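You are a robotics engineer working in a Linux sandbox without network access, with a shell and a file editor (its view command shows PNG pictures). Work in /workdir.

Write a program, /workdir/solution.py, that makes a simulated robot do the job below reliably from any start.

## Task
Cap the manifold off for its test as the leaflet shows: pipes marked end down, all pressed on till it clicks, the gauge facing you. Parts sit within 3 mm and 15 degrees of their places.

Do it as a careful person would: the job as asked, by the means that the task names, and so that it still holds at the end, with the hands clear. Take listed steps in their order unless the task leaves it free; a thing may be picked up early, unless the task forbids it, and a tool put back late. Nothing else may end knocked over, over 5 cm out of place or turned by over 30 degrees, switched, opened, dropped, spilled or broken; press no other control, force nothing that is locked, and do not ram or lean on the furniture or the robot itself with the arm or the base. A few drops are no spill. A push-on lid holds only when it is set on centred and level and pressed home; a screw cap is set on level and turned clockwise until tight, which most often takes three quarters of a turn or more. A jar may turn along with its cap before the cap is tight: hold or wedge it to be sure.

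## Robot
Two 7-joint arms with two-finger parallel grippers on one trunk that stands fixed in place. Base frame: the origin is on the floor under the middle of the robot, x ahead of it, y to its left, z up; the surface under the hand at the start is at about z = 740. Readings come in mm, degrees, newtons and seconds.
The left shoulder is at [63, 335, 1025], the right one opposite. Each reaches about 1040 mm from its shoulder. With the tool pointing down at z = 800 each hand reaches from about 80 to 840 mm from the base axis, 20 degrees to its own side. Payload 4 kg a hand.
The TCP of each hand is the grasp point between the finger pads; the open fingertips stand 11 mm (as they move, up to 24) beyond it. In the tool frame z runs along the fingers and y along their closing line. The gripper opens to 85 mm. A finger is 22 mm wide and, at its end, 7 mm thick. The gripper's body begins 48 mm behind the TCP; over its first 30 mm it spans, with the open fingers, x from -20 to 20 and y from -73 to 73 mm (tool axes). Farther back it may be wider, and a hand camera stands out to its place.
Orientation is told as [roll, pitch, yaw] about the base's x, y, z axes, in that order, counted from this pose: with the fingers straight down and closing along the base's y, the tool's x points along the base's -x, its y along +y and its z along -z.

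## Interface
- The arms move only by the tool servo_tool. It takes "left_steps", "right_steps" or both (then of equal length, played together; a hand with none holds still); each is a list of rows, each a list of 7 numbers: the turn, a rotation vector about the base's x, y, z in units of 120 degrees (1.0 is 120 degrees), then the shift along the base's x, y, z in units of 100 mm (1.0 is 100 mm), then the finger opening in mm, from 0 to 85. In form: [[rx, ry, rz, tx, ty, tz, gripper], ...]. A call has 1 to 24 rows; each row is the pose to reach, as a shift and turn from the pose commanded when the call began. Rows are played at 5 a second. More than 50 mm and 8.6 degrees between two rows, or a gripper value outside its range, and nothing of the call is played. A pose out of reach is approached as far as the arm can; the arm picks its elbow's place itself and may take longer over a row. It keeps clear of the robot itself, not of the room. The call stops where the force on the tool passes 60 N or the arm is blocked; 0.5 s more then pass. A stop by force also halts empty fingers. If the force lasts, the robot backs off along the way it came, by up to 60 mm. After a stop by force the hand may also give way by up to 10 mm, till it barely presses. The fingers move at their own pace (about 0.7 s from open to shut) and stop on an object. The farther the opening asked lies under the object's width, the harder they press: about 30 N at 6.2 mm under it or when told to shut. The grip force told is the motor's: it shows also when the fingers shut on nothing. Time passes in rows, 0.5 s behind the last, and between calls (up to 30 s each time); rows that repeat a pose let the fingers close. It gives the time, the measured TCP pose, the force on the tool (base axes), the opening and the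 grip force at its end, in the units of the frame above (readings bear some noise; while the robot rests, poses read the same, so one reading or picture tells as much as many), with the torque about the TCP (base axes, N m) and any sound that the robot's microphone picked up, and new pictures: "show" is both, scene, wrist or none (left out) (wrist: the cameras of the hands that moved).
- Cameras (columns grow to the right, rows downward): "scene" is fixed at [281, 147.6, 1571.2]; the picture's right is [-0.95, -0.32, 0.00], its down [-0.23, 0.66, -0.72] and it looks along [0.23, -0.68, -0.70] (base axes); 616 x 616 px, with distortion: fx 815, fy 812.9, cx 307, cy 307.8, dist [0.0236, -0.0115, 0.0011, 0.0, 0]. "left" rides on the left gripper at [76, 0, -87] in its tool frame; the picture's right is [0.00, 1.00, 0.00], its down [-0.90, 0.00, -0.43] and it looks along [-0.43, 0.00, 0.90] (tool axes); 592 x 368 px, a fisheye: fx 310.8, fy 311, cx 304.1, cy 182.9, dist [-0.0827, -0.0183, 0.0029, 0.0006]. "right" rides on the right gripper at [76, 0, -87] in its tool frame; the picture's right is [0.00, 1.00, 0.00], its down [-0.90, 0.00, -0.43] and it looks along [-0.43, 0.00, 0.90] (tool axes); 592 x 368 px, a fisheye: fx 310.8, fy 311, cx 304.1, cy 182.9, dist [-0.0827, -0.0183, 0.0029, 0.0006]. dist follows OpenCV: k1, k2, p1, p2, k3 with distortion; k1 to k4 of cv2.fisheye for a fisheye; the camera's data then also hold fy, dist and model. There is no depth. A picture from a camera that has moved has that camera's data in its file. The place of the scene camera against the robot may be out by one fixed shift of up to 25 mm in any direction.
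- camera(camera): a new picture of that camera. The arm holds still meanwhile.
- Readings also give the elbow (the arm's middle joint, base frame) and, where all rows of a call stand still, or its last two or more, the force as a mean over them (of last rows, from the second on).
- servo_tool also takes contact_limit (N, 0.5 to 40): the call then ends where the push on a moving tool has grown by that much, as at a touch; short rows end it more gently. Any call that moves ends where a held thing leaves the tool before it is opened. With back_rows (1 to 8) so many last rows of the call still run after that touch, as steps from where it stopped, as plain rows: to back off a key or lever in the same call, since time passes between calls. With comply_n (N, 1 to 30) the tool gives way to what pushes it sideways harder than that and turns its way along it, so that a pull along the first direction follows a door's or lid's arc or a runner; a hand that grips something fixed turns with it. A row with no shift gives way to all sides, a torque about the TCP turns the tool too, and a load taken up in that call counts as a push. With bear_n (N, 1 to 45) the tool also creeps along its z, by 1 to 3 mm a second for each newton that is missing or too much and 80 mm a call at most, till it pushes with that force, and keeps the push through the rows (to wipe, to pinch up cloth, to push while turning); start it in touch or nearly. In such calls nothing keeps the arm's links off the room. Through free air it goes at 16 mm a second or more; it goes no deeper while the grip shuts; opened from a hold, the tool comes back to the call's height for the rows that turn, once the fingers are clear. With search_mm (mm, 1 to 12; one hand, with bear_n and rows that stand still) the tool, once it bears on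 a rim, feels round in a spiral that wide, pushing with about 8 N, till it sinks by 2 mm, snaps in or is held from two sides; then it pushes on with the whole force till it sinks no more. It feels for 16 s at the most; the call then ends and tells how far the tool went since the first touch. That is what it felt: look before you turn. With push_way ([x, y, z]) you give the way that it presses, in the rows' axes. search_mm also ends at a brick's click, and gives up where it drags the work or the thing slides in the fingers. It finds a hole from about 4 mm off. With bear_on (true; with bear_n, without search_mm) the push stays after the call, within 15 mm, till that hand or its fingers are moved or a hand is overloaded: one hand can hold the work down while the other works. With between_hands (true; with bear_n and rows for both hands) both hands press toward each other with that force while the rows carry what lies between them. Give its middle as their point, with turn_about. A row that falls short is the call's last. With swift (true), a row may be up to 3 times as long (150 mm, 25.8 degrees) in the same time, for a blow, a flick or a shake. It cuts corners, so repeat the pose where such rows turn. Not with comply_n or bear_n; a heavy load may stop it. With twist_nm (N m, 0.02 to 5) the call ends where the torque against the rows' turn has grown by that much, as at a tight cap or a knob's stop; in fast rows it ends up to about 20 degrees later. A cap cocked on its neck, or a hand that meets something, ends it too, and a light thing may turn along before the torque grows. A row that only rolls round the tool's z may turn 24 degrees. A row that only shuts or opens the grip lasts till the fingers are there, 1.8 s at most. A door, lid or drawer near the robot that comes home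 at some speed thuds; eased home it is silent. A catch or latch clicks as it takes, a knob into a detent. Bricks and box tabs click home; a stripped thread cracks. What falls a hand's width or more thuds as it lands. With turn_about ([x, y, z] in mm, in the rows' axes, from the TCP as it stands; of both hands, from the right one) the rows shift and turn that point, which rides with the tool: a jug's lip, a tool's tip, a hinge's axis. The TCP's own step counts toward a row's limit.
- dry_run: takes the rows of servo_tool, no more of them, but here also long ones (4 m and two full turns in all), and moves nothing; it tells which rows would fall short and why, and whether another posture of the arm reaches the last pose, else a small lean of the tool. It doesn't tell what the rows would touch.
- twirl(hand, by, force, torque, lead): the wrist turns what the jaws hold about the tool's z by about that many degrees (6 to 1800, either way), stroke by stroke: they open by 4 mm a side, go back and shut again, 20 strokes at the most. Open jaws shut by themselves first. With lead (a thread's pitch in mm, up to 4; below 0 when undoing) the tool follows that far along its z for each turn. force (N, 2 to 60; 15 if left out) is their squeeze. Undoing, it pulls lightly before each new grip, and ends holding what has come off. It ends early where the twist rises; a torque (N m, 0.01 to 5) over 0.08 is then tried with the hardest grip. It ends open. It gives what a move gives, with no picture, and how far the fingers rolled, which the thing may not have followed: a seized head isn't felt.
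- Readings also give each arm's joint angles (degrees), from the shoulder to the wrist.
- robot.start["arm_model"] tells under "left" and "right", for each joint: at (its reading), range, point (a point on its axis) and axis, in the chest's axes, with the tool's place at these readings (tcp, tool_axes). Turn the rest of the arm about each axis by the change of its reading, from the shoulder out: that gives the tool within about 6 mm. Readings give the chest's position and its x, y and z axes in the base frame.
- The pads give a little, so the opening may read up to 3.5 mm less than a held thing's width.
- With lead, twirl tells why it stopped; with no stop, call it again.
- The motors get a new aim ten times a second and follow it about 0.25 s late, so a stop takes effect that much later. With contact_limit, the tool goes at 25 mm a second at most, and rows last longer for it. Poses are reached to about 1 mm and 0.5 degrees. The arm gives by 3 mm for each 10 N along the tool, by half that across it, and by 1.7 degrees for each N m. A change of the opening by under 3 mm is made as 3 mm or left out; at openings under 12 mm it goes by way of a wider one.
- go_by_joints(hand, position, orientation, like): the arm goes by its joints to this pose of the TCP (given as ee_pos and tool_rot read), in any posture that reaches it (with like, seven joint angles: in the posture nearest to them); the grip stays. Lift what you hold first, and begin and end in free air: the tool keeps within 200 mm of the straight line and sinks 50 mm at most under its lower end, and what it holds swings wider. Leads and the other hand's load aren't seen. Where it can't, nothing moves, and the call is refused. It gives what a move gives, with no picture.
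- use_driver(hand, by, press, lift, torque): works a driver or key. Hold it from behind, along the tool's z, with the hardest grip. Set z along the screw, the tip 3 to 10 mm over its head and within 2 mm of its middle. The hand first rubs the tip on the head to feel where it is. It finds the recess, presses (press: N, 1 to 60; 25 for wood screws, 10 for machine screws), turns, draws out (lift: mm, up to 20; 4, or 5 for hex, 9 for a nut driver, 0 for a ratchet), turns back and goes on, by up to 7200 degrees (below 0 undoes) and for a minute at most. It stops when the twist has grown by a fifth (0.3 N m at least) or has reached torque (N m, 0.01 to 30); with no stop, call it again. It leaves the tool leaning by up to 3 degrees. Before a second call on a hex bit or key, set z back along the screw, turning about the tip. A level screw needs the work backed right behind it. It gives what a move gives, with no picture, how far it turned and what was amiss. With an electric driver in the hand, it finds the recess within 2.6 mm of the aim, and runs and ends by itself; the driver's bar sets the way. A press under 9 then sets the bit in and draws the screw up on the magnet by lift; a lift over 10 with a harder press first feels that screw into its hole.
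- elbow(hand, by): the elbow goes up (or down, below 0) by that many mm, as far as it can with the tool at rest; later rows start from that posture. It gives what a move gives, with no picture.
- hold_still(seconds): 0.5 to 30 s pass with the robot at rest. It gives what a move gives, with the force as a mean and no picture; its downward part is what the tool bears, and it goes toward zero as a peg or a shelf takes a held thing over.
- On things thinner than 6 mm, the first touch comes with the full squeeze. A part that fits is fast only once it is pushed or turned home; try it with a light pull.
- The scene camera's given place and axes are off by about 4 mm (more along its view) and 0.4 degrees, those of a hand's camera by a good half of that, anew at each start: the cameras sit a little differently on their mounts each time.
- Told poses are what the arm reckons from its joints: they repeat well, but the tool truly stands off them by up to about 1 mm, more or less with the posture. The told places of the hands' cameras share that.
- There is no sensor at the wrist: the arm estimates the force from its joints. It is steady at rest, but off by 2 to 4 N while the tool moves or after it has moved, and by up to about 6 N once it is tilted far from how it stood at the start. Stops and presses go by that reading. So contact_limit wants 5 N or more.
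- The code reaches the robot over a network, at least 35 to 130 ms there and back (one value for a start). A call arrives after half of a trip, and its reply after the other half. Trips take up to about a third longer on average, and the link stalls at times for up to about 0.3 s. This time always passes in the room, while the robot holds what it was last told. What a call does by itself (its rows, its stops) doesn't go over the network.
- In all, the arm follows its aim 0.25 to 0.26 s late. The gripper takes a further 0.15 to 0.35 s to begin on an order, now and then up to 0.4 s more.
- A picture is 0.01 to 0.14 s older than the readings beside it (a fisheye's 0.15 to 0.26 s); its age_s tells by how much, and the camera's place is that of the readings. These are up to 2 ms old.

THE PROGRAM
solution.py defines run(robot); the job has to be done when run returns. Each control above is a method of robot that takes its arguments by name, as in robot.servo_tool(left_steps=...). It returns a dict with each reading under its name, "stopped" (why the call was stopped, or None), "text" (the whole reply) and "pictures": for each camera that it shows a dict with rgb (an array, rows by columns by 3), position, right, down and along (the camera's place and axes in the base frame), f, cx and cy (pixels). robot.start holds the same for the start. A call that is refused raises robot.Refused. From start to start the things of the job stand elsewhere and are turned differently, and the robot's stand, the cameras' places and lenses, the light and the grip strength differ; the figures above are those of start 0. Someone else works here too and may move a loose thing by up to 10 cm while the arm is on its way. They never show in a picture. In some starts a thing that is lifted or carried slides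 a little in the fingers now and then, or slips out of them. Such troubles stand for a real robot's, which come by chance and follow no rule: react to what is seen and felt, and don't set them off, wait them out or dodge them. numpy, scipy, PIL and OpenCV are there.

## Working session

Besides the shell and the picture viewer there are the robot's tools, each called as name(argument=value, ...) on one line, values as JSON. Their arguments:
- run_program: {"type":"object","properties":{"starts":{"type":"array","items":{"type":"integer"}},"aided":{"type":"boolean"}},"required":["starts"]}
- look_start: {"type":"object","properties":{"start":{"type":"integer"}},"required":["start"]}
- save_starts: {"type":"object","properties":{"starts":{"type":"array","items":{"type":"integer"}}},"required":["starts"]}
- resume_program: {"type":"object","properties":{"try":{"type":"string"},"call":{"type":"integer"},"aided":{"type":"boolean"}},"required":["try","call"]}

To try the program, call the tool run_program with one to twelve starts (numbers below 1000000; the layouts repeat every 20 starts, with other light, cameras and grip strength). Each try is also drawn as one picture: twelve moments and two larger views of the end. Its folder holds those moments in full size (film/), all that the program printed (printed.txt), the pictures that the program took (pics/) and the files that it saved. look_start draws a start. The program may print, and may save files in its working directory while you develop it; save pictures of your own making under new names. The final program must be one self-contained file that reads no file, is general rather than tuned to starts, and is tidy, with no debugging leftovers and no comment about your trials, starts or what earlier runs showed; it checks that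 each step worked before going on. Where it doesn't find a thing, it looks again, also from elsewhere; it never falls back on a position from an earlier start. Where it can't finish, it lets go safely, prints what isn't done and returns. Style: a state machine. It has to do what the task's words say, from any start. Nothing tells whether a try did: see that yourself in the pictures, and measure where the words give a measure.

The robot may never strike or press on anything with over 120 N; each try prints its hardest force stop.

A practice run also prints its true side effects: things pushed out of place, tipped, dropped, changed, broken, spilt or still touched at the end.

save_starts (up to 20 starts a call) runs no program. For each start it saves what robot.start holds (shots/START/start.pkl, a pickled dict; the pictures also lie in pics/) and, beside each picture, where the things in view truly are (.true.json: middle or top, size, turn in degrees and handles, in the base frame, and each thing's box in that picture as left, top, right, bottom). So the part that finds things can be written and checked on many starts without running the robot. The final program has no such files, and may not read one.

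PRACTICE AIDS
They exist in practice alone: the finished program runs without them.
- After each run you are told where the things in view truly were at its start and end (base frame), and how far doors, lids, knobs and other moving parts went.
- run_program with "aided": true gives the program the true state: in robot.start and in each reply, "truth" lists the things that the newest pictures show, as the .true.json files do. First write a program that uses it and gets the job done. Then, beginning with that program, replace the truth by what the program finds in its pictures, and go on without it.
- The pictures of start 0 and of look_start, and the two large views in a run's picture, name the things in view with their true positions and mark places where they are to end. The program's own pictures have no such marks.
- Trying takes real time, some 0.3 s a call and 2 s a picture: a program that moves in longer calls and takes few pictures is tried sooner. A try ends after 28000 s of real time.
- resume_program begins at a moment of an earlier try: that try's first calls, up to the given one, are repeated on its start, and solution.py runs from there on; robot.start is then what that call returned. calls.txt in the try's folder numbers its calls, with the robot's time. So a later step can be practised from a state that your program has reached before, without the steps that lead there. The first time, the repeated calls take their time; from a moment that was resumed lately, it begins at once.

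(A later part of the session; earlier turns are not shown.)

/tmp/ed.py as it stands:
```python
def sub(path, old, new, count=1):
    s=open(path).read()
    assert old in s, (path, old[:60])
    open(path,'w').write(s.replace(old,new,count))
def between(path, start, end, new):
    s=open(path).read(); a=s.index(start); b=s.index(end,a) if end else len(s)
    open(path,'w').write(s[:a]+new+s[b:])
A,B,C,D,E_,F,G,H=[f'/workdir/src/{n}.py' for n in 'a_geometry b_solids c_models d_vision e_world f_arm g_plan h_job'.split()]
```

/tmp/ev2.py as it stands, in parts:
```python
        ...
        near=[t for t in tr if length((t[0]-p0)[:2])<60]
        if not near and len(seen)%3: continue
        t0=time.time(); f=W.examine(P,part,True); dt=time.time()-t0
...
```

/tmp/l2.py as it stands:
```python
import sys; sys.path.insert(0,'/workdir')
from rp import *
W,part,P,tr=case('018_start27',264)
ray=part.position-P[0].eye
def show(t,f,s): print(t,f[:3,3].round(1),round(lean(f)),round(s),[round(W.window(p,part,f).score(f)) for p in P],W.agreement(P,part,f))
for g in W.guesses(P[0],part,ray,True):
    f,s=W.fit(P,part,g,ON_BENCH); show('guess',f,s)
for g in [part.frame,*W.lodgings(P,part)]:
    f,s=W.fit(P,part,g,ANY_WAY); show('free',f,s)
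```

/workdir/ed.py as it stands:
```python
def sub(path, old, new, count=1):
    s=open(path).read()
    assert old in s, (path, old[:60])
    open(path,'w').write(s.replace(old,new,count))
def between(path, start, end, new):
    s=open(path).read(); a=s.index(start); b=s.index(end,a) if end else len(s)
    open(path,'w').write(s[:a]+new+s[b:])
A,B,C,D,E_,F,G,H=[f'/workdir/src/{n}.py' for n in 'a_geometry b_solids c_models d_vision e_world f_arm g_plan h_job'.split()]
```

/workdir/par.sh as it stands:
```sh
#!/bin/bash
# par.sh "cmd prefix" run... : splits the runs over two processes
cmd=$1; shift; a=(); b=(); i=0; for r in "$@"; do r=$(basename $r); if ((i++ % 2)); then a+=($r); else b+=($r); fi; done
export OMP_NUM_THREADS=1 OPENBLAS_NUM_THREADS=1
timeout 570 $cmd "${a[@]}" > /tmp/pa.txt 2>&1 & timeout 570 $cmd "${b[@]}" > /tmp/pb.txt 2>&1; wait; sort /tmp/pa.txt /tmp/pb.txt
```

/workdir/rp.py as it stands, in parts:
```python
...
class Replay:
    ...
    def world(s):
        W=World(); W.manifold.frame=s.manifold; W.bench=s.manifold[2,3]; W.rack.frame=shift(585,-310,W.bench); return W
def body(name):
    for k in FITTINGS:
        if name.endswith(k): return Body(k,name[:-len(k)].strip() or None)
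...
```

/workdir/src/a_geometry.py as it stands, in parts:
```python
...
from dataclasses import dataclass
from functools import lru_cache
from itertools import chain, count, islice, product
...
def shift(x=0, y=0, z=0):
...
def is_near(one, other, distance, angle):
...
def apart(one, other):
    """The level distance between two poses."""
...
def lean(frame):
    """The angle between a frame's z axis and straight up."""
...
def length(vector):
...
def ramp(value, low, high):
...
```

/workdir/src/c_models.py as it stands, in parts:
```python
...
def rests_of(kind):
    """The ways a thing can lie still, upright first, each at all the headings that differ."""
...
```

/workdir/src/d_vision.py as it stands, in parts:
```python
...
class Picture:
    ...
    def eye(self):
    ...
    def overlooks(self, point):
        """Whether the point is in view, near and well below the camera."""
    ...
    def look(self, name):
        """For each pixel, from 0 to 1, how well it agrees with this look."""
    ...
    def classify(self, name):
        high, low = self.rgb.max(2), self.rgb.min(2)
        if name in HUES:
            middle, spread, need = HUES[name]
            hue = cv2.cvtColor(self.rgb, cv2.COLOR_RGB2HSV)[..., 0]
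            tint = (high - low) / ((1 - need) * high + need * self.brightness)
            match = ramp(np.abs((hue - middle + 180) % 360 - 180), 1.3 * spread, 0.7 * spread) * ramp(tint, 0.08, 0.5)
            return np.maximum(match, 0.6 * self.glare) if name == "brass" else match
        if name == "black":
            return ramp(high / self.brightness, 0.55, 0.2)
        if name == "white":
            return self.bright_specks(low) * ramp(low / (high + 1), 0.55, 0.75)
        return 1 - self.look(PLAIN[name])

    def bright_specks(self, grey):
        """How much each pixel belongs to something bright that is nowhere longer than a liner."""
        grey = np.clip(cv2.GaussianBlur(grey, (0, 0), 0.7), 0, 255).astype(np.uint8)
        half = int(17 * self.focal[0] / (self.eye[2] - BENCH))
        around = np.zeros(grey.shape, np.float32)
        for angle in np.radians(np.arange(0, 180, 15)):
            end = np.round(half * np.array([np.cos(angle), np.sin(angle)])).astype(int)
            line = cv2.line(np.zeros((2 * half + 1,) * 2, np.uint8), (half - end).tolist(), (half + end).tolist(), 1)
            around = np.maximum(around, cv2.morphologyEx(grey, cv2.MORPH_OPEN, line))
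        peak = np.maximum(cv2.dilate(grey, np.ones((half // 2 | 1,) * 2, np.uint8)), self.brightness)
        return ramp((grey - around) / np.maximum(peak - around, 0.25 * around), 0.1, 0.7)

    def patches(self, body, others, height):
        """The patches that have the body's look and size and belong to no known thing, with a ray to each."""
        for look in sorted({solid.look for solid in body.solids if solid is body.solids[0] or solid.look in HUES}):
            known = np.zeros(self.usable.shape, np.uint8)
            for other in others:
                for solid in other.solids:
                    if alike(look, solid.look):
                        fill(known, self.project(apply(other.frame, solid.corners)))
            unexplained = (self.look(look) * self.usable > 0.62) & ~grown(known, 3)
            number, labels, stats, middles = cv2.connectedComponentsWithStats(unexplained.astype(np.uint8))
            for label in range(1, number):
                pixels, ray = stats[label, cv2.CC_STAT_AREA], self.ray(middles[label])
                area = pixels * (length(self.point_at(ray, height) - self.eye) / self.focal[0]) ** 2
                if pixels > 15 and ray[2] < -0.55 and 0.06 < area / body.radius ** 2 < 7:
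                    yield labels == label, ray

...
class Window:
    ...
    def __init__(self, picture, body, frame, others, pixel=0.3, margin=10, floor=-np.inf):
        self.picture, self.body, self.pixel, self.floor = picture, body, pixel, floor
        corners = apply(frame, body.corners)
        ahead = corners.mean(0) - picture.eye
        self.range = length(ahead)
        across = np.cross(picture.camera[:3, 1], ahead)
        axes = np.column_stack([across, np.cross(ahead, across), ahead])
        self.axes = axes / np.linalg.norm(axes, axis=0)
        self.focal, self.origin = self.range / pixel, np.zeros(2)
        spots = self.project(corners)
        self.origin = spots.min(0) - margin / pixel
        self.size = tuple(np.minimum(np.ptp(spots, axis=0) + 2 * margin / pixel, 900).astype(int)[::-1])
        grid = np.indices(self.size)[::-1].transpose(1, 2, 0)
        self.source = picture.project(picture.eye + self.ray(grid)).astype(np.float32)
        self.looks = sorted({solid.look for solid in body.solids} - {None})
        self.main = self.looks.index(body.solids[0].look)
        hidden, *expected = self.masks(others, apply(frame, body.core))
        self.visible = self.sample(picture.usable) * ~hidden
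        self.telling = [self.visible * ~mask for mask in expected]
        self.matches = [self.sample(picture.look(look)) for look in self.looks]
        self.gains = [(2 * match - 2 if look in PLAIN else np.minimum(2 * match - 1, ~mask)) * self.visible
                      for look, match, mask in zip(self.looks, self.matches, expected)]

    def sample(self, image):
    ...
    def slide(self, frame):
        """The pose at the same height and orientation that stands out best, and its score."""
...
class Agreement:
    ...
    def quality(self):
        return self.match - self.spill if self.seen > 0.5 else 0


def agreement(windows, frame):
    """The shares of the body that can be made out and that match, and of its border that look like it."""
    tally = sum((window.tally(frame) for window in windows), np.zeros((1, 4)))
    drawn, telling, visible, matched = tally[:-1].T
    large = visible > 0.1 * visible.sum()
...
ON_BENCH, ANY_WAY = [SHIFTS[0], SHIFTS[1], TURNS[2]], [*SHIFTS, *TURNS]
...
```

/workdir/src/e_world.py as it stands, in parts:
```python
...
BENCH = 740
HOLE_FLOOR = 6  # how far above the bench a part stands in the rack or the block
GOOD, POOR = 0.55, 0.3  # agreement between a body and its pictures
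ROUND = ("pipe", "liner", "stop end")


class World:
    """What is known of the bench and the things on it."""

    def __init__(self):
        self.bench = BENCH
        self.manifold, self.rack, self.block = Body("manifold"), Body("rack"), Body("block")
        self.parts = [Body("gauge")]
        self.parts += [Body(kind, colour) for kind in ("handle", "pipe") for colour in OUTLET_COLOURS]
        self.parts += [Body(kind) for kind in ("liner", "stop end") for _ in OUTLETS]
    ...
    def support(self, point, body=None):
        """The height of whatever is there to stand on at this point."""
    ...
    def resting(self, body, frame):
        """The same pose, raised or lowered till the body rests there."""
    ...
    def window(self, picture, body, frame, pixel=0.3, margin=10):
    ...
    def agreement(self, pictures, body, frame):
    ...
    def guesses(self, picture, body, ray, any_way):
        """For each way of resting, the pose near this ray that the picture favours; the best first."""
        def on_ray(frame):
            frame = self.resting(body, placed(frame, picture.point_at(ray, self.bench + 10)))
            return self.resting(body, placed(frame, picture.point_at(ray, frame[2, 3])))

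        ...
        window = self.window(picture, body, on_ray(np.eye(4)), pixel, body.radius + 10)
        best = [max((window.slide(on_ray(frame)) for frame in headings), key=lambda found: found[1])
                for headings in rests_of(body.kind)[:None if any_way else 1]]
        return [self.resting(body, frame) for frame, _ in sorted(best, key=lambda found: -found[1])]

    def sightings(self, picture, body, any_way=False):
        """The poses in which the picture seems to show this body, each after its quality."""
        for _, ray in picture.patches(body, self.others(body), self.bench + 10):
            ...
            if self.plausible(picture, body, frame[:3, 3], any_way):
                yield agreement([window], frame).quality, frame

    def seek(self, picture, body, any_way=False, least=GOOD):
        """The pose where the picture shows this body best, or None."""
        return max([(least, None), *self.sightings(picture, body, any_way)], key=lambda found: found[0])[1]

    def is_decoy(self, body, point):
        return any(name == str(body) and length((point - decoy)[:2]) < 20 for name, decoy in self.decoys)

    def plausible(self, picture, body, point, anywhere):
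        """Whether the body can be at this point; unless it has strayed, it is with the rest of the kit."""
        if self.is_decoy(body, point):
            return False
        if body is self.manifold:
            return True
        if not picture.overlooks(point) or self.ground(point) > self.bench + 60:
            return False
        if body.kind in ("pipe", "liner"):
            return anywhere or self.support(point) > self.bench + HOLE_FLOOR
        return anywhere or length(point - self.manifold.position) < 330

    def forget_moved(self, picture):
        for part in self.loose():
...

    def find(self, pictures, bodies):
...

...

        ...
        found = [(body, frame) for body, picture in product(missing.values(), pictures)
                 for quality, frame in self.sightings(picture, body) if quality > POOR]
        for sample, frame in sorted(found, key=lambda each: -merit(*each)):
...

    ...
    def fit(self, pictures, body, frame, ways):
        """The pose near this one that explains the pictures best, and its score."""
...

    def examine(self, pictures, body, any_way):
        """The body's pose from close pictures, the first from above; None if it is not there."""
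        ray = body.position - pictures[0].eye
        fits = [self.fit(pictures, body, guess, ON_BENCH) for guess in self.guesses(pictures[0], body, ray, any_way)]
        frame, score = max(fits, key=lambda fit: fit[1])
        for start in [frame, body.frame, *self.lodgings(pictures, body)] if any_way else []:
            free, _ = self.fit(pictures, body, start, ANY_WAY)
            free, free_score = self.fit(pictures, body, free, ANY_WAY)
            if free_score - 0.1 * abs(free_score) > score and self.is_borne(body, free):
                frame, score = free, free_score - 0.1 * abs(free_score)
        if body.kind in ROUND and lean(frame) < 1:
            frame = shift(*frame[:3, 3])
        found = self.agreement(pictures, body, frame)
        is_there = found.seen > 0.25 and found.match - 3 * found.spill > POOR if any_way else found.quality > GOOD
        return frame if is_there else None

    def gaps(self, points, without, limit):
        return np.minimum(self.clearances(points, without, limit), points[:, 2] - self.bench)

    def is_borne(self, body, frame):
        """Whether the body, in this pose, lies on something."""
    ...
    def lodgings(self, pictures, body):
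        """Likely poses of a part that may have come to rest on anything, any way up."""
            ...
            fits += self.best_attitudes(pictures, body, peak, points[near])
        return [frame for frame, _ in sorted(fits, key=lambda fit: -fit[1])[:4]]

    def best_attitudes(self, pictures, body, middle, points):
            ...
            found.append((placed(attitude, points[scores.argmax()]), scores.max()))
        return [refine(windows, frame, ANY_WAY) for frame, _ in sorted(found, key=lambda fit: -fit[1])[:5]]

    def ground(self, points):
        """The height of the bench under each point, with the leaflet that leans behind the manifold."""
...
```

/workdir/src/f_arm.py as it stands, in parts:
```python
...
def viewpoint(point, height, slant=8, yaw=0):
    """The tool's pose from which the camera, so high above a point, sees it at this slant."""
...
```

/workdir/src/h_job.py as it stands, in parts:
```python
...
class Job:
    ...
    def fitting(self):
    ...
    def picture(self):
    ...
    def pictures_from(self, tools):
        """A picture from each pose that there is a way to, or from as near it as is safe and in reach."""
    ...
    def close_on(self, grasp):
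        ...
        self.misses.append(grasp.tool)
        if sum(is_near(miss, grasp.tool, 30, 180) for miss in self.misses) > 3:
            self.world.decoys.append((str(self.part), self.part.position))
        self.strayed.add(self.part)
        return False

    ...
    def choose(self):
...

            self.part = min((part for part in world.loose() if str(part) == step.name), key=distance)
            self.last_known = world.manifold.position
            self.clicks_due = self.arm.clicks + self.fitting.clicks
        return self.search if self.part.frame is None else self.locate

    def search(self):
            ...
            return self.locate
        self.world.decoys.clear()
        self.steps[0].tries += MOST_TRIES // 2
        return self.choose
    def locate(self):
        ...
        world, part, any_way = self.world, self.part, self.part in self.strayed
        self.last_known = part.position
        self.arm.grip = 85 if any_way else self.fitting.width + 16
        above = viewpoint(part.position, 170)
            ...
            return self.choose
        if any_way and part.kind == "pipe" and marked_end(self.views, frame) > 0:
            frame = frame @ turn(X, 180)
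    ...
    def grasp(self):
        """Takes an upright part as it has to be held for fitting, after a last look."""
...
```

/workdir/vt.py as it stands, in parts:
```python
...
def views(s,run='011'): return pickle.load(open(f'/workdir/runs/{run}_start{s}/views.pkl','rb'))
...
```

```bash
cd /workdir; cp -r src /tmp/src_018; python3 - <<'E'
from ed import *
sub(A,'from functools import lru_cache','from functools import cached_property, lru_cache')
sub(D,'return self.bright_specks(low) * ramp','return self.bright_specks() * ramp')
between(D,'    def bright_specks','    def patches','''    @cached_property
    def greys(self):
        """The picture in grey, and the same without anything bright that is nowhere longer than a liner."""
        grey = np.clip(cv2.GaussianBlur(self.rgb.min(2), (0, 0), 0.7), 0, 255).astype(np.uint8)
        half = int(17 * self.focal[0] / (self.eye[2] - BENCH))
        around = np.zeros(grey.shape, np.float32)
        for angle in np.radians(np.arange(0, 180, 15)):
            end = np.round(half * np.array([np.cos(angle), np.sin(angle)])).astype(int)
            line = cv2.line(np.zeros((2 * half + 1,) * 2, np.uint8), (half - end).tolist(), (half + end).tolist(), 1)
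            around = np.maximum(around, cv2.morphologyEx(grey, cv2.MORPH_OPEN, line))
        return grey, around, cv2.dilate(grey, np.ones((half // 2 | 1,) * 2, np.uint8))

    def bright_specks(self):
        grey, around, peak = self.greys
        return ramp((grey - around) / np.maximum(np.maximum(peak, self.brightness) - around, 0.25 * around), 0.1, 0.7)

    def legible(self, look):
        """For each pixel, how well this look can be made out there. White can't be, on the bench's sheen."""
        if look != "white":
            return self.usable
        return self.usable * ramp(self.greys[1] / self.brightness, 1.45, 1.15).astype(np.float32)

''')
sub(D,'unexplained = (self.look(look) * self.usable > 0.62)','unexplained = (self.look(look) > 0.62) & (self.legible(look) > 0.3)')
sub(D,'self.visible = self.sample(picture.usable) * ~hidden','self.visible = self.sample(picture.legible(self.looks[self.main])) * ~hidden')
between(E_,'    def examine','    def gaps','''    def examine(self, pictures, body, any_way):
        """The body's pose from close pictures, the first from above; None if it is not there."""
        ray = body.position - pictures[0].eye
        fits = [self.fit(pictures, body, guess, ON_BENCH) for guess in self.guesses(pictures[0], body, ray, any_way)]
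        for start in [best(fits), body.frame, *self.lodgings(pictures, body)] if any_way else []:
            frame, _ = self.fit(pictures, body, start, ANY_WAY)
            frame, score = self.fit(pictures, body, frame, ANY_WAY)
            if self.is_borne(body, frame):
                fits.append((frame, score - 0.1 * abs(score)))
        for frame, _ in ranked(fits):
            found = self.agreement(pictures, body, frame)
            if found.seen > 0.25 and found.match - 3 * found.spill > POOR if any_way else found.quality > GOOD:
                return shift(*frame[:3, 3]) if body.kind in ROUND and lean(frame) < 1 else frame
        return None

''')
sub(E_,'''ROUND = ("pipe", "liner", "stop end")
''','''ROUND = ("pipe", "liner", "stop end")


def ranked(fits):
    """Pairs of a pose and its score, the best first."""
    return sorted(fits, key=lambda fit: -fit[1])


def best(fits):
    return ranked(fits)[0][0]
''')
sub(E_,'''        best = [max((window.slide(on_ray(frame)) for frame in headings), key=lambda found: found[1])
                for headings in rests_of(body.kind)[:None if any_way else 1]]
        return [self.resting(body, frame) for frame, _ in sorted(best, key=lambda found: -found[1])]
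''','''        fits = [ranked(window.slide(on_ray(frame)) for frame in headings)[0]
                for headings in rests_of(body.kind)[:None if any_way else 1]]
        return [self.resting(body, frame) for frame, _ in ranked(fits)]
''')
sub(E_,'each after its quality','each with its quality')
sub(E_,'yield agreement([window], frame).quality, frame','yield frame, agreement([window], frame).quality')
sub(E_,'return max([(least, None), *self.sightings(picture, body, any_way)], key=lambda found: found[0])[1]','return best([(None, least), *self.sightings(picture, body, any_way)])')
sub(E_,'for quality, frame in self.sightings','for frame, quality in self.sightings')
sub(E_,'sorted(fits, key=lambda fit: -fit[1])[:4]','ranked(fits)[:4]')
sub(E_,'sorted(found, key=lambda fit: -fit[1])[:5]','ranked(found)[:5]')
between(E_,'    def is_decoy','    def forget_moved','''    def plausible(self, picture, body, point, anywhere):
        """Whether the body can be at this point; unless it has strayed, it is with the rest of the kit."""
        if any(name == str(body) and length((point - decoy)[:2]) < 20 for name, decoy in self.decoys):
            return False
        if body is self.manifold:
            return True
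        if not picture.overlooks(point) or self.ground(point) > self.bench + 60:
            return False
        if body.kind in ("pipe", "liner"):
            return anywhere or self.support(point) > self.bench + HOLE_FLOOR
        return anywhere or length(point - self.manifold.position) < 330

''')
sub(H,'''        if sum(is_near(miss, grasp.tool, 30, 180) for miss in self.misses) > 3:
            self.world.decoys.append((str(self.part), self.part.position))
''','')
sub(H,'''            self.last_known = world.manifold.position
''','''            self.last_known = (world.manifold if self.part.frame is None else self.part).position
''')
sub(H,'''        self.world.decoys.clear()
''','''        self.world.decoys, self.misses = [], []
''')
between(H,'        self.last_known = part.position\n        self.arm.grip = 85 if','        if any_way and part.kind == "pipe"','''        expected = part.position
        self.arm.grip = 85 if any_way else self.fitting.width + 16
        sides = [viewpoint(expected, 170, 35, yaw) for yaw in (0, 90, 180, -50)] if any_way else []
        self.views = list(islice(self.pictures_from([viewpoint(expected, 170), *filter(within_reach, sides)]), 4))
        frame = world.examine(self.views, part, any_way) if self.views else None
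        if any_way and (frame is None or sum(apart(miss, frame) < 45 for miss in self.misses) > 3):
            world.decoys.append((str(part), expected))
            return self.search
        if frame is None:
            part.frame = world.seek(self.views[0], part, any_way=True) if self.views else None
            self.strayed.add(part)
            return self.choose
        part.frame, self.last_known = frame, frame[:3, 3]
        if length((part.position - expected)[:2]) > 45:
            return self.choose
''')
E
sed -i 's/^def body(name)/def body(name)/' rp.py; python3 /tmp/l2.py; sed -i "s/if not near and len(seen)%3: continue/if part.kind!=os.environ.get('K',part.kind): continue\n        if not near and len(seen)%int(os.environ.get('M',3)): continue/" /tmp/ev2.py;  K=liner M=1 ./par.sh "python3 /tmp/ev2.py" runs/016_start1 runs/016_start3 runs/016_start5 runs/016_start8 runs/016_start14 runs/018_start27
```

```text
guess [ 397.2 -567.6  747.3] 85 -422 [1014, 874, -1303, -1044] Agreement(seen=np.float64(0.7273376466394755), match=np.float64(0.4694823942577858), spill=np.float64(0.00031521160114544373))
guess [ 397.4 -566.9  747.3] 85 -137 [1020, 752, -1000, -938] Agreement(seen=np.float64(0.6831842807094747), match=np.float64(0.47912033630041395), spill=np.float64(0.0028918761779595714))
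guess [ 405.4 -567.   752.2] 180 -1331 [-364, -149, -262, -590] Agreement(seen=np.float64(0.6560613831573757), match=np.float64(0.30254085056609303), spill=np.float64(0.127363657770537))
guess [ 398.7 -568.5  752.2] 0 -1478 [-654, -626, -2, -232] Agreement(seen=np.float64(0.6021921479890707), match=np.float64(0.4062325488467639), spill=np.float64(0.07387584798647738))
free [ 396.8 -566.1  752.9] 109 1001 [690, 1035, -381, -580] Agreement(seen=np.float64(0.5999727432810266), match=np.float64(0.5392381116664878), spill=np.float64(0.0006816174821112271))
free [ 396.5 -566.1  754.4] 64 1087 [629, 871, -144, -333] Agreement(seen=np.float64(0.5577040600477402), match=np.float64(0.5651555924360082), spill=np.float64(0.002108142043531483))
free [ 395.3 -568.1  753.7] 90 920 [716, 861, -224, -484] Agreement(seen=np.float64(0.590327421367303), match=np.float64(0.551149632022776), spill=np.float64(0.0004799381902858954))
free [ 396.3 -566.1  753.7] 71 1070 [635, 976, -205, -374] Agreement(seen=np.float64(0.562701113693171), match=np.float64(0.5597731475979623), spill=np.float64(0.0018024631295557403))
free [ 396.8 -565.6  753.7] 115 841 [604, 924, -185, -526] Agreement(seen=np.float64(0.585199432141466), match=np.float64(0.5439338415164738), spill=np.float64(0.0018124645200351618))
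TRUE  liner start1 502 [ 575. -401.  770.] -> ([559.0, -328.0, 761.0], 66, [0.88, 0.71, 0.0]) err 2.3
TRUE  liner start1 510 [ 548. -332.  767.] -> ([559.0, -330.0, 761.0], 85, [1.0, 0.72, 0.0]) err 2.1
TRUE  liner start1 623 [ 611. -334.  758.] -> ([611.0, -334.0, 758.0], 0, [1.0, 0.76, 0.0]) err 0.8
TRUE  liner start1 639 [ 617. -413.  770.] -> ([595.0, -367.0, 751.0], 6, [0.93, 0.67, 0.03]) err 0.8
TRUE  liner start1 647 [ 595. -369.  751.] -> ([596.0, -367.0, 752.0], 0, [0.98, 0.71, 0.01]) err 0.8
TRUE  liner start1 679 [ 581. -457.  770.] -> ([538.0, -487.0, 747.0], 94, [0.83, 0.51, 0.0]) err 0.9
TRUE  liner start1 687 [ 526. -488.  753.] -> ([539.0, -486.0, 747.0], 85, [0.76, 0.58, 0.0]) err 0.3
TRUE  liner start1 823 [ 569. -453.  793.] -> ([541.0, -491.0, 748.0], 97, [0.81, 0.51, 0.0]) err 2.0
TRUE  liner start3 550 [ 584. -448.  770.] -> ([572.0, -380.0, 754.0], 129, [0.65, 0.53, 0.01]) err 5.9
TRUE  liner start3 565 [ 582. -468.  799.] -> ([572.0, -378.0, 755.0], 55, [0.84, 0.59, 0.03]) err 6.1
TRUE  liner start3 573 [ 581. -376.  756.] -> ([573.0, -377.0, 751.0], 80, [0.68, 0.58, 0.01]) err 2.5
TRUE  liner start3 589 [ 561. -377.  754.] -> ([574.0, -377.0, 750.0], 73, [0.73, 0.57, 0.02]) err 1.0
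TRUE  liner start3 663 [ 626. -521.  770.] -> ([673.0, -610.0, 747.0], 110, [0.72, 0.61, 0.0]) err 1.4
TRUE  liner start3 878 [ 531. -375.  770.] -> ([507.0, -333.0, 757.0], 3, [1.0, 0.76, 0.0]) err 0.8
TRUE  liner start3 886 [ 507. -333.  757.] -> ([508.0, -334.0, 757.0], 2, [1.0, 0.8, 0.0]) err 0.8
TRUE  liner start3 923 [ 653. -389.  770.] -> ([665.0, -329.0, 760.0], 72, [0.95, 0.68, 0.0]) err 1.3
TRUE  liner start3 931 [ 653. -329.  766.] -> ([664.0, -330.0, 761.0], 85, [1.0, 0.7, 0.0]) err 1.9
TRUE  liner start5 719 [ 457. -633.  752.] -> ([457.0, -633.0, 752.0], 0, [0.81, 0.68, 0.0]) err 1.1
TRUE  liner start5 825 [ 479. -596.  752.] -> ([435.0, -618.0, 749.0], 110, [0.68, 0.59, 0.0]) err 1.9
TRUE  liner start5 868 [ 505. -334.  770.] -> ([507.0, -334.0, 758.0], 0, [1.0, 0.77, 0.0]) err 0.6
TRUE  liner start8 787 [ 637. -532.  872.] -> ([627.0, -528.0, 755.0], 77, [0.38, 0.85, 0.0]) err 2.8
TRUE  liner start8 795 [ 585. -454.  803.] -> ([627.0, -528.0, 754.0], 68, [0.61, 0.8, 0.0]) err 2.2
TRUE  liner start8 813 [ 551. -458.  757.] -> ([627.0, -528.0, 753.0], 73, [0.4, 0.77, 0.0]) err 1.7
TRUE  liner start8 831 [ 571. -467.  794.] -> ([627.0, -528.0, 754.0], 75, [0.52, 0.89, 0.0]) err 1.9
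TRUE  liner start8 882 [ 616. -391.  770.] -> ([610.0, -333.0, 757.0], 2, [1.0, 0.78, 0.0]) err 0.7
TRUE  liner start8 897 [ 610. -385.  750.] -> ([612.0, -335.0, 757.0], 9, [1.0, 0.79, 0.0]) err 1.9
TRUE  liner start8 905 [ 610. -333.  757.] -> ([611.0, -334.0, 758.0], 0, [1.0, 0.78, 0.0]) err 0.9
TRUE  liner start8 943 [ 589. -435.  770.] -> ([627.0, -527.0, 753.0], 69, [0.5, 0.87, 0.0]) err 1.5
TRUE  liner start8 951 [ 637. -520.  760.] -> ([627.0, -528.0, 753.0], 85, [0.47, 0.77, 0.0]) err 1.6
TRUE  liner start8 960 [ 581. -455.  806.] -> ([627.0, -528.0, 754.0], 72, [0.61, 0.82, 0.0]) err 1.7
TRUE  liner start8 980 [ 551. -457.  755.] -> ([627.0, -528.0, 753.0], 73, [0.4, 0.76, 0.0]) err 1.7
other liner start1 844 [ 633. -488.  770.] -> ([611.0, -395.0, 799.0], 143, [0.6, 0.39, 0.03]) err 93.5
other liner start1 859 [ 628. -502.  854.] -> None err 23.1
other liner start1 886 [ 459. -665.  748.] -> None err 22.9
other liner start1 906 [ 322. -552.  748.] -> None err 183.7
other liner start1 914 [ 382. -568.  748.] -> None err 126.5
other liner start1 923 [ 316. -513.  748.] -> None err 211.7
other liner start1 935 [ 358. -401.  748.] -> None err 204.4
other liner start1 943 [ 365. -358.  748.] -> None err 196.7
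other liner start1 952 [ 325. -386.  748.] -> None err 241.0
other liner start1 959 [ 237. -468.  748.] -> None err 301.5
other liner start1 979 [ 216. -101.  748.] -> None err 411.6
other liner start14 636 [ 633. -652.  770.] -> ([683.0, -680.0, 748.0], 97, [0.9, 0.54, 0.03]) err None
other liner start14 644 [ 671. -678.  749.] -> ([683.0, -681.0, 747.0], 85, [0.66, 0.55, 0.01]) err None
other liner start14 669 [ 622. -468.  770.] -> None err None
other liner start14 677 [ 611. -378.  756.] -> ([620.0, -413.0, 753.0], 85, [0.75, 0.64, 0.0]) err None
other liner start14 693 [ 630. -416.  754.] -> ([594.0, -353.0, 760.0], 143, [0.79, 0.56, 0.05]) err None
other liner start14 702 [ 590. -351.  756.] -> ([589.0, -362.0, 747.0], 92, [0.97, 0.52, 0.02]) err None
other liner start14 770 [ 618. -518.  770.] -> ([697.0, -493.0, 747.0], 82, [0.63, 0.55, 0.02]) err None
other liner start14 778 [ 691. -506.  751.] -> ([697.0, -494.0, 747.0], 85, [0.99, 0.62, 0.0]) err None
other liner start14 808 [ 632. -486.  770.] -> None err None
other liner start14 816 [ 579. -466.  799.] -> None err None
other liner start27 235 [ 564. -427.  771.] -> ([563.0, -367.0, 745.0], 85, [0.89, 0.56, 0.0]) err None
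other liner start27 243 [ 562. -367.  746.] -> ([562.0, -368.0, 747.0], 85, [0.92, 0.57, 0.01]) err None
other liner start27 264 [ 405. -574.  747.] -> ([397.0, -566.0, 754.0], 66, [0.56, 0.56, 0.0]) err None
other liner start27 297 [ 485. -476.  747.] -> ([396.0, -568.0, 751.0], 71, [0.45, 0.59, 0.0]) err None
other liner start27 336 [ 186. -534.  752.] -> None err None
other liner start27 351 [ 619. -379.  747.] -> None err None
other liner start27 369 [ 333. -780.  747.] -> None err None
other liner start27 389 [571.  51. 747.] -> None err None
other liner start27 403 [637.  37. 747.] -> None err None
other liner start27 433 [ 707. -631.  747.] -> None err None
other liner start27 439 [ 682. -548.  747.] -> None err None
other liner start27 449 [ 143. -666.  747.] -> None err None
other liner start27 461 [  81. -590.  747.] -> None err None
other liner start27 489 [ 533. -424.  747.] -> None err None
other liner start27 568 [638.  27. 752.] -> None err None
other liner start3 1000 [ 600. -250.  756.] -> None err 128.5
other liner start3 1009 [ 556. -264.  750.] -> None err 115.6
other liner start3 674 [ 490. -241.  752.] -> None err 162.6
other liner start3 682 [ 548. -529.  748.] -> ([561.0, -526.0, 758.0], 180, [0.43, 0.34, 0.0]) err 139.3
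other liner start3 691 [ 573. -465.  792.] -> None err 98.3
other liner start3 707 [ 572. -456.  799.] -> None err 93.9
other liner start5 586 [ 632. -654.  770.] -> None err 101.0
other liner start5 594 [ 580. -619.  803.] -> ([630.0, -645.0, 882.0], 32, [0.44, 0.53, 0.03]) err 13.1
other liner start5 619 [ 574. -632.  798.] -> None err 96.1
other liner start5 737 [ 542. -616.  770.] -> None err 140.6
other liner start5 745 [ 621. -668.  860.] -> ([635.0, -648.0, 891.0], 148, [0.64, 0.47, 0.02]) err 20.0
other liner start5 766 [ 633. -653.  917.] -> None err 232.9
other liner start5 779 [ 548. -561.  750.] -> ([562.0, -546.0, 758.0], 180, [0.4, 0.36, 0.0]) err 96.8
other liner start5 796 [ 546. -528.  745.] -> ([622.0, -589.0, 839.0], 37, [0.35, 0.39, 0.03]) err 167.4
other liner start5 804 [ 580. -454.  801.] -> None err 180.4
other liner start8 1006 [ 610. -386.  748.] -> None err 122.2
other liner start8 772 [ 632. -599.  770.] -> None err 74.7
other liner start8 780 [ 705. -620.  750.] -> None err 122.0
other liner start8 989 [ 622. -388.  748.] -> None err 133.7
```

```bash
cd /workdir; python3 - <<'E'
from ed import *
between(D,'    def legible','    def patches','''    def legible(self, look):
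        """For each pixel, how well this look can be made out there. White can't be, on the bench's sheen."""
        return ramp(self.greys[1] / self.brightness, 1.45, 1.15) if look == "white" else np.ones_like(self.usable)

''')
sub(D,'unexplained = (self.look(look) > 0.62) & (self.legible(look) > 0.3)','unexplained = (self.look(look) * self.usable > 0.62) & (self.legible(look) > 0.3)')
sub(D,'self.visible = self.sample(picture.legible(self.looks[self.main])) * ~hidden','''legible = float(self.sample(picture.legible(self.looks[self.main])).mean())
        self.visible = legible * self.sample(picture.usable) * ~hidden''')
sub(E_,'''            if found.seen > 0.25 and found.match - 3 * found.spill > POOR if any_way else found.quality > GOOD:
''','''            if found.is_credible if any_way else found.quality > GOOD:
''')
sub(D,'''        return self.match - self.spill if self.seen > 0.5 else 0
''','''        return self.match - self.spill if self.seen > 0.5 else 0

    @property
    def is_credible(self):
        """Whether it will do for a part that may lie half hidden."""
        return self.seen > 0.25 and self.match > max(0.45, 0.3 + 3 * self.spill)
''')
E
python3 /tmp/l2.py;  K=liner M=1 ./par.sh "python3 /tmp/ev2.py" runs/016_start1 runs/016_start3 runs/016_start5 runs/016_start8 runs/016_start14 runs/018_start27 | grep -v "> None"
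```

```text
guess [ 398.  -567.9  747.3] 85 1109 [890, 1065, -494, -354] Agreement(seen=np.float64(0.6476816936855403), match=np.float64(0.5442323462717064), spill=np.float64(0.004143598640401824))
guess [ 397.8 -568.7  747.3] 85 1317 [933, 1190, -499, -316] Agreement(seen=np.float64(0.6657585961753606), match=np.float64(0.5511507090342846), spill=np.float64(0.0021436703884480405))
guess [ 403.6 -568.1  752.2] 180 -1032 [-242, -218, -218, -409] Agreement(seen=np.float64(0.6810330014363453), match=np.float64(0.3632524044408579), spill=np.float64(0.11956207714702702))
guess [ 398.4 -569.2  752.2] 0 -1699 [-602, -618, -293, -226] Agreement(seen=np.float64(0.7093533803057926), match=np.float64(0.37629294232833416), spill=np.float64(0.08519773706706048))
free [ 397.8 -568.1  748.6] 91 1551 [955, 1187, -491, -332] Agreement(seen=np.float64(0.6558952785860097), match=np.float64(0.5554282965142315), spill=np.float64(0.0022007876623199997))
free [ 396.3 -569.8  747.7] 111 1296 [829, 1177, -505, -241] Agreement(seen=np.float64(0.6753193586047704), match=np.float64(0.5547673844746323), spill=np.float64(0.002574017024905049))
free [ 397.5 -568.6  748.2] 89 1333 [954, 1160, -499, -311] Agreement(seen=np.float64(0.6596127661596449), match=np.float64(0.5549251029117809), spill=np.float64(0.002251394709172043))
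free [ 398.  -567.3  748.4] 100 1332 [889, 1237, -505, -349] Agreement(seen=np.float64(0.6503469528995367), match=np.float64(0.5544961506007191), spill=np.float64(0.002230259572508668))
free [ 397.8 -568.1  748.2] 89 1172 [862, 1066, -493, -313] Agreement(seen=np.float64(0.6512078852081141), match=np.float64(0.5468153053960931), spill=np.float64(0.0023737076236923487))
TRUE  liner start1 502 [ 575. -401.  770.] -> ([559.0, -328.0, 761.0], 66, [0.88, 0.71, 0.0]) err 2.3
TRUE  liner start1 510 [ 548. -332.  767.] -> ([559.0, -330.0, 761.0], 85, [1.0, 0.72, 0.0]) err 2.1
TRUE  liner start1 623 [ 611. -334.  758.] -> ([611.0, -334.0, 758.0], 0, [1.0, 0.76, 0.0]) err 0.8
TRUE  liner start1 639 [ 617. -413.  770.] -> ([595.0, -367.0, 751.0], 6, [0.93, 0.67, 0.03]) err 0.8
TRUE  liner start1 647 [ 595. -369.  751.] -> ([596.0, -367.0, 752.0], 0, [0.98, 0.71, 0.01]) err 0.8
TRUE  liner start1 679 [ 581. -457.  770.] -> ([538.0, -487.0, 747.0], 94, [0.82, 0.51, 0.0]) err 1.0
TRUE  liner start1 687 [ 526. -488.  753.] -> ([539.0, -486.0, 747.0], 85, [0.76, 0.58, 0.0]) err 0.3
TRUE  liner start1 823 [ 569. -453.  793.] -> ([541.0, -491.0, 748.0], 97, [0.81, 0.51, 0.0]) err 2.0
TRUE  liner start3 550 [ 584. -448.  770.] -> ([572.0, -379.0, 754.0], 54, [0.66, 0.56, 0.03]) err 5.5
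TRUE  liner start3 573 [ 581. -376.  756.] -> ([574.0, -377.0, 750.0], 76, [0.71, 0.59, 0.02]) err 1.6
TRUE  liner start3 589 [ 561. -377.  754.] -> ([574.0, -378.0, 749.0], 73, [0.74, 0.58, 0.02]) err 0.7
TRUE  liner start3 663 [ 626. -521.  770.] -> ([673.0, -610.0, 747.0], 110, [0.72, 0.61, 0.0]) err 1.4
TRUE  liner start3 878 [ 531. -375.  770.] -> ([507.0, -333.0, 757.0], 3, [0.98, 0.76, 0.0]) err 0.8
TRUE  liner start3 886 [ 507. -333.  757.] -> ([508.0, -333.0, 757.0], 0, [0.99, 0.79, 0.0]) err 0.7
TRUE  liner start3 923 [ 653. -389.  770.] -> ([665.0, -329.0, 760.0], 68, [0.95, 0.68, 0.0]) err 1.8
TRUE  liner start3 931 [ 653. -329.  766.] -> ([664.0, -330.0, 761.0], 85, [1.0, 0.7, 0.0]) err 1.9
TRUE  liner start5 719 [ 457. -633.  752.] -> ([457.0, -633.0, 752.0], 0, [0.81, 0.7, 0.0]) err 1.4
TRUE  liner start5 825 [ 479. -596.  752.] -> ([435.0, -618.0, 748.0], 111, [0.63, 0.63, 0.0]) err 1.1
TRUE  liner start5 868 [ 505. -334.  770.] -> ([507.0, -334.0, 758.0], 0, [1.0, 0.77, 0.0]) err 0.6
TRUE  liner start8 787 [ 637. -532.  872.] -> ([627.0, -528.0, 755.0], 77, [0.38, 0.85, 0.0]) err 2.8
TRUE  liner start8 795 [ 585. -454.  803.] -> ([627.0, -528.0, 754.0], 68, [0.61, 0.8, 0.0]) err 2.2
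TRUE  liner start8 813 [ 551. -458.  757.] -> ([627.0, -528.0, 753.0], 73, [0.4, 0.77, 0.0]) err 1.7
TRUE  liner start8 831 [ 571. -467.  794.] -> ([627.0, -528.0, 754.0], 75, [0.52, 0.89, 0.0]) err 1.9
TRUE  liner start8 882 [ 616. -391.  770.] -> ([610.0, -333.0, 757.0], 2, [1.0, 0.78, 0.0]) err 0.7
TRUE  liner start8 897 [ 610. -385.  750.] -> ([612.0, -335.0, 757.0], 9, [1.0, 0.79, 0.0]) err 1.9
TRUE  liner start8 905 [ 610. -333.  757.] -> ([611.0, -334.0, 758.0], 0, [1.0, 0.78, 0.0]) err 0.9
TRUE  liner start8 943 [ 589. -435.  770.] -> ([627.0, -527.0, 753.0], 69, [0.5, 0.87, 0.0]) err 1.5
TRUE  liner start8 951 [ 637. -520.  760.] -> ([627.0, -528.0, 753.0], 85, [0.47, 0.77, 0.0]) err 1.6
TRUE  liner start8 960 [ 581. -455.  806.] -> ([627.0, -528.0, 754.0], 72, [0.61, 0.82, 0.0]) err 1.7
TRUE  liner start8 980 [ 551. -457.  755.] -> ([627.0, -528.0, 753.0], 73, [0.4, 0.76, 0.0]) err 1.7
other liner start14 636 [ 633. -652.  770.] -> ([683.0, -680.0, 747.0], 97, [0.89, 0.54, 0.03]) err None
other liner start14 644 [ 671. -678.  749.] -> ([683.0, -680.0, 747.0], 85, [0.67, 0.54, 0.02]) err None
other liner start14 669 [ 622. -468.  770.] -> ([619.0, -413.0, 752.0], 110, [0.66, 0.61, 0.05]) err None
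other liner start14 677 [ 611. -378.  756.] -> ([620.0, -413.0, 753.0], 85, [0.75, 0.64, 0.0]) err None
other liner start14 693 [ 630. -416.  754.] -> ([593.0, -352.0, 760.0], 143, [0.81, 0.57, 0.06]) err None
other liner start14 702 [ 590. -351.  756.] -> ([589.0, -362.0, 747.0], 92, [0.96, 0.52, 0.02]) err None
other liner start14 770 [ 618. -518.  770.] -> ([697.0, -493.0, 747.0], 80, [0.64, 0.56, 0.02]) err None
other liner start14 778 [ 691. -506.  751.] -> ([697.0, -494.0, 747.0], 85, [0.98, 0.62, 0.0]) err None
other liner start27 235 [ 564. -427.  771.] -> ([562.0, -367.0, 746.0], 87, [0.89, 0.55, 0.0]) err None
other liner start27 243 [ 562. -367.  746.] -> ([562.0, -368.0, 747.0], 85, [0.93, 0.58, 0.01]) err None
other liner start27 264 [ 405. -574.  747.] -> ([398.0, -569.0, 747.0], 85, [0.67, 0.55, 0.0]) err None
other liner start27 297 [ 485. -476.  747.] -> ([396.0, -570.0, 748.0], 72, [0.48, 0.63, 0.0]) err None
other liner start5 594 [ 580. -619.  803.] -> ([630.0, -645.0, 881.0], 31, [0.45, 0.51, 0.03]) err 12.6
```

```bash
cd /workdir; cat drophook.py; sed -i "s/if part.kind!=os.environ.get('K',part.kind): continue/if part.kind not in os.environ.get('K',part.kind): continue/" /tmp/ev2.py; K="handle pipe stop end gauge" M=1 ./par.sh "python3 /tmp/ev2.py" runs/016_start1 runs/016_start3 runs/016_start5 runs/016_start8 runs/016_start14 runs/017_start23 runs/017_start26 runs/017_start15 > /tmp/o.txt; grep -c ^TRUE /tmp/o.txt; grep -v ^TRUE /tmp/o.txt | grep -vE "None err [0-9]{3}"
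```

```text
# ===== drop test (development only)
_carry, _give_up, _dropped, _rng = Job.carry, Job.give_up, [], {}
_KINDS = ('handle', 'pipe', 'liner', 'stop end', 'gauge')
def _drop_carry(self):
    arm, step = self.arm, self.steps[0]
    rng = _rng.setdefault(0, np.random.default_rng(int(self.robot.start['pictures']['right']['rgb'].sum())))
    if any(step is s for s in _dropped) or self.part.kind not in _KINDS: return _carry(self)
    _dropped.append(step)
    above = 20 if self.part.kind in HEAVY else 12
    poses = [arm.aim]
    for leg in self.way_to(shift(z=self.fitting.depth + above) @ self.home @ inverse(self.held.in_hand)): poses += along([poses[-1], *leg], LADEN)[1:]
    n = len(poses); k = int(rng.integers(2, n + 5)); poses = poses[1:] + poses[-1:] * 12
    first = max(k - 12, 0)
    if first: arm.servo(poses[:first])
    rows = [arm.row(p) for p in poses[first:k + 2]]
    for r in rows[max(k - 2 - first, 0):]: r[6] = self.held.width + 6
    plog('DROP', self.part, 'row', k, 'of', n, _r(poses[k][:3, 3], 0))
    arm.read(self.robot.servo_tool(right_steps=rows)); arm.aim = arm.tool
    arm.set_grip(0)
    self.mishaps -= 1
    if abs(arm.opening - self.held.width) < 3.5: plog('  (still held)')
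    raise Slipped()
_drop_carry.__name__ = 'carry'
Job.carry = _drop_carry
def _skip(self):
    if not self.surveyed or not self.steps: return _give_up(self)
    plog('FAILED', self.part, _r(self.last_known, 0))
    if self.held: self.put_down()
    step = self.steps.pop(0)
    if 'pipe' in step.name: self.steps = [s for s in self.steps if s.place != step.place]
    if self.part in self.world.parts and self.part.frame is not None: self.world.seated.append(self.part)
    self.part, self.mishaps, self.misses = None, 0, []
    return self.choose
_skip.__name__ = 'give_up'
Job.give_up = _skip
MOST_TRIES = 8
_search = Job.search
def _short_search(self):
    out = _search(self)
    return self.give_up if self.part.frame is None else out
_short_search.__name__ = 'search'
Job.search = _short_search
101
other blue pipe start14 393 [ 620. -438.  770.] -> ([640.0, -398.0, 754.0], 90, [0.92, 0.99, 0.0]) err None
other blue pipe start14 412 [ 457. -634.  782.] -> ([456.0, -630.0, 783.0], 0, [1.0, 0.96, 0.01]) err None
other gauge start1 1524 [ 583. -646.  770.] -> ([520.0, -666.0, 752.0], 90, [0.85, 0.75, 0.12]) err None
other gauge start1 1533 [ 513. -715.  752.] -> ([513.0, -714.0, 752.0], 90, [1.0, 0.97, 0.19]) err None
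other gauge start1 1553 [ 432. -544.  782.] -> ([433.0, -544.0, 782.0], 0, [1.0, 0.85, 0.01]) err None
other gauge start14 1405 [ 584. -485.  770.] -> ([557.0, -401.0, 850.0], 121, [0.51, 0.94, 0.05]) err None
other gauge start14 1413 [ 554. -399.  849.] -> ([553.0, -399.0, 758.0], 90, [0.79, 0.97, 0.01]) err None
other gauge start14 1434 [ 593. -328.  766.] -> ([599.0, -329.0, 763.0], 105, [0.61, 0.98, 0.04]) err None
other gauge start14 1445 [ 444. -681.  760.] -> None err None
other gauge start14 1463 [ 405. -512.  784.] -> ([405.0, -512.0, 782.0], 0, [1.0, 0.79, 0.01]) err None
other gauge start3 1371 [ 583. -646.  770.] -> None err None
other gauge start5 1170 [ 582. -567.  770.] -> ([647.0, -550.0, 818.0], 29, [0.32, 0.5, 0.01]) err None
other gauge start5 1181 [ 458. -768.  752.] -> ([457.0, -770.0, 752.0], 90, [1.0, 0.6, 0.06]) err None
other gauge start5 1201 [ 458. -514.  782.] -> ([459.0, -513.0, 782.0], 0, [0.99, 0.78, 0.0]) err None
other gauge start8 1374 [ 582. -593.  770.] -> ([610.0, -642.0, 823.0], 99, [0.52, 0.94, 0.07]) err None
other gauge start8 1382 [ 610. -642.  823.] -> None err None
other green pipe start14 453 [ 452. -635.  800.] -> ([467.0, -630.0, 748.0], 90, [1.0, 0.96, 0.01]) err None
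other green pipe start14 474 [ 457. -633.  783.] -> ([457.0, -630.0, 783.0], 0, [0.99, 0.92, 0.0]) err None
other red handle start14 352 [ 428. -702.  750.] -> ([428.0, -703.0, 750.0], 0, [1.0, 0.92, 0.0]) err None
other red handle start14 369 [ 582. -486.  770.] -> ([582.0, -487.0, 812.0], 1, [1.0, 0.91, 0.0]) err None
other red handle start15 80 [ 376. -669.  750.] -> ([376.0, -669.0, 750.0], 0, [1.0, 0.91, 0.0]) err None
other red pipe start14 552 [ 504. -592.  770.] -> ([535.0, -513.0, 752.0], 97, [0.7, 0.84, 0.0]) err None
other red pipe start14 560 [ 535. -513.  752.] -> ([536.0, -512.0, 748.0], 90, [0.75, 0.94, 0.08]) err None
other red pipe start14 581 [ 457. -633.  746.] -> ([457.0, -633.0, 748.0], 90, [1.0, 0.98, 0.0]) err None
other red pipe start14 602 [ 457. -633.  783.] -> ([456.0, -632.0, 783.0], 0, [1.0, 0.96, 0.0]) err None
other red pipe start3 486 [ 634. -489.  770.] -> ([611.0, -462.0, 777.0], 32, [0.46, 0.94, 0.01]) err 9.8
other stop end start1 1349 [ 633. -488.  876.] -> None err 42.2
other stop end start14 1091 [ 498. -464.  770.] -> ([465.0, -431.0, 755.0], 0, [1.0, 0.95, 0.01]) err None
other stop end start14 1099 [ 465. -431.  755.] -> ([466.0, -431.0, 755.0], 0, [1.0, 0.96, 0.03]) err None
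other stop end start14 1132 [ 633. -541.  770.] -> ([618.0, -518.0, 753.0], 6, [0.53, 0.7, 0.04]) err None
other stop end start14 1140 [ 618. -518.  753.] -> ([618.0, -518.0, 752.0], 6, [0.58, 0.72, 0.05]) err None
other stop end start14 1152 [ 596. -754.  755.] -> None err None
other stop end start14 1166 [ 573. -771.  753.] -> None err None
other stop end start14 1329 [648.  63. 755.] -> None err None
other stop end start14 1340 [489.  23. 753.] -> None err None
other stop end start14 936 [ 553. -594.  770.] -> ([531.0, -576.0, 753.0], 88, [0.89, 0.95, 0.01]) err None
other stop end start14 957 [ 458. -602.  753.] -> ([457.0, -607.0, 753.0], 90, [1.0, 0.94, 0.01]) err None
other stop end start15 292 [ 571. -771.  755.] -> None err None
other stop end start15 357 [ 598. -759.  753.] -> None err None
other stop end start15 420 [648.  63. 755.] -> None err None
other stop end start15 514 [509. 217. 753.] -> None err None
other stop end start15 529 [493.  15. 753.] -> None err None
other stop end start15 555 [ 573. -756.  753.] -> None err None
other stop end start5 904 [ 630. -654.  770.] -> None err 98.9
other yellow handle start1 125 [ 354. -635.  750.] -> ([354.0, -635.0, 750.0], 180, [1.0, 0.85, 0.0]) err None
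other yellow handle start14 251 [ 582. -542.  770.] -> None err None
other yellow handle start14 259 [ 497. -508.  757.] -> None err None
other yellow handle start14 275 [ 495. -512.  767.] -> ([495.0, -509.0, 761.0], 126, [1.0, 0.85, 0.18]) err None
other yellow handle start26 151 [ 435. -563.  750.] -> ([436.0, -563.0, 751.0], 0, [1.0, 0.91, 0.02]) err None
other yellow handle start26 59 [ 523. -530.  748.] -> None err None
other yellow handle start5 149 [ 583. -543.  770.] -> None err 43.0
other yellow handle start8 146 [ 583. -543.  770.] -> None err 42.9
other yellow handle start8 190 [ 513. -542.  747.] -> None err 95.9
other yellow handle start8 331 [ 536. -523.  747.] -> None err 83.6
other yellow pipe start14 507 [ 638. -489.  770.] -> ([647.0, -417.0, 787.0], 1, [0.52, 0.91, 0.02]) err None
other yellow pipe start14 515 [ 647. -417.  787.] -> ([647.0, -418.0, 789.0], 0, [0.94, 0.93, 0.03]) err None
other yellow pipe start23 123 [ 663. -285.  789.] -> None err None
other yellow pipe start23 140 [ 496. -489.  783.] -> None err None
other yellow pipe start23 176 [ 622. -245.  783.] -> None err None
other yellow pipe start23 191 [ 657. -244.  748.] -> None err None
other yellow pipe start23 207 [ 681. -244.  748.] -> None err None
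other yellow pipe start23 227 [ 665. -319.  762.] -> None err None
other yellow pipe start23 253 [ 645. -343.  762.] -> ([663.0, -303.0, 788.0], 28, [1.0, 0.83, 0.13]) err None
other yellow pipe start23 271 [ 691. -341.  748.] -> None err None
other yellow pipe start23 284 [ 647. -248.  748.] -> None err None
other yellow pipe start23 295 [ 467. -457.  783.] -> None err None
other yellow pipe start23 312 [ 467. -490.  783.] -> None err None
other yellow pipe start23 325 [ 496. -517.  789.] -> None err None
other yellow pipe start23 339 [ 465. -516.  783.] -> None err None
other yellow pipe start23 365 [ 465. -545.  783.] -> None err None
other yellow pipe start23 399 [692. -38. 748.] -> None err None
other yellow pipe start23 411 [ 538. -498.  783.] -> None err None
other yellow pipe start23 431 [ 477. -223.  783.] -> None err None
other yellow pipe start23 446 [ 518. -230.  748.] -> None err None
other yellow pipe start23 467 [ 684. -311.  762.] -> None err None
other yellow pipe start23 588 [ 448. -500.  783.] -> None err None
other yellow pipe start23 679 [ 690. -313.  748.] -> ([663.0, -303.0, 788.0], 152, [1.0, 0.89, 0.09]) err None
other yellow pipe start3 421 [ 654. -362.  770.] -> None err 60.6
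```

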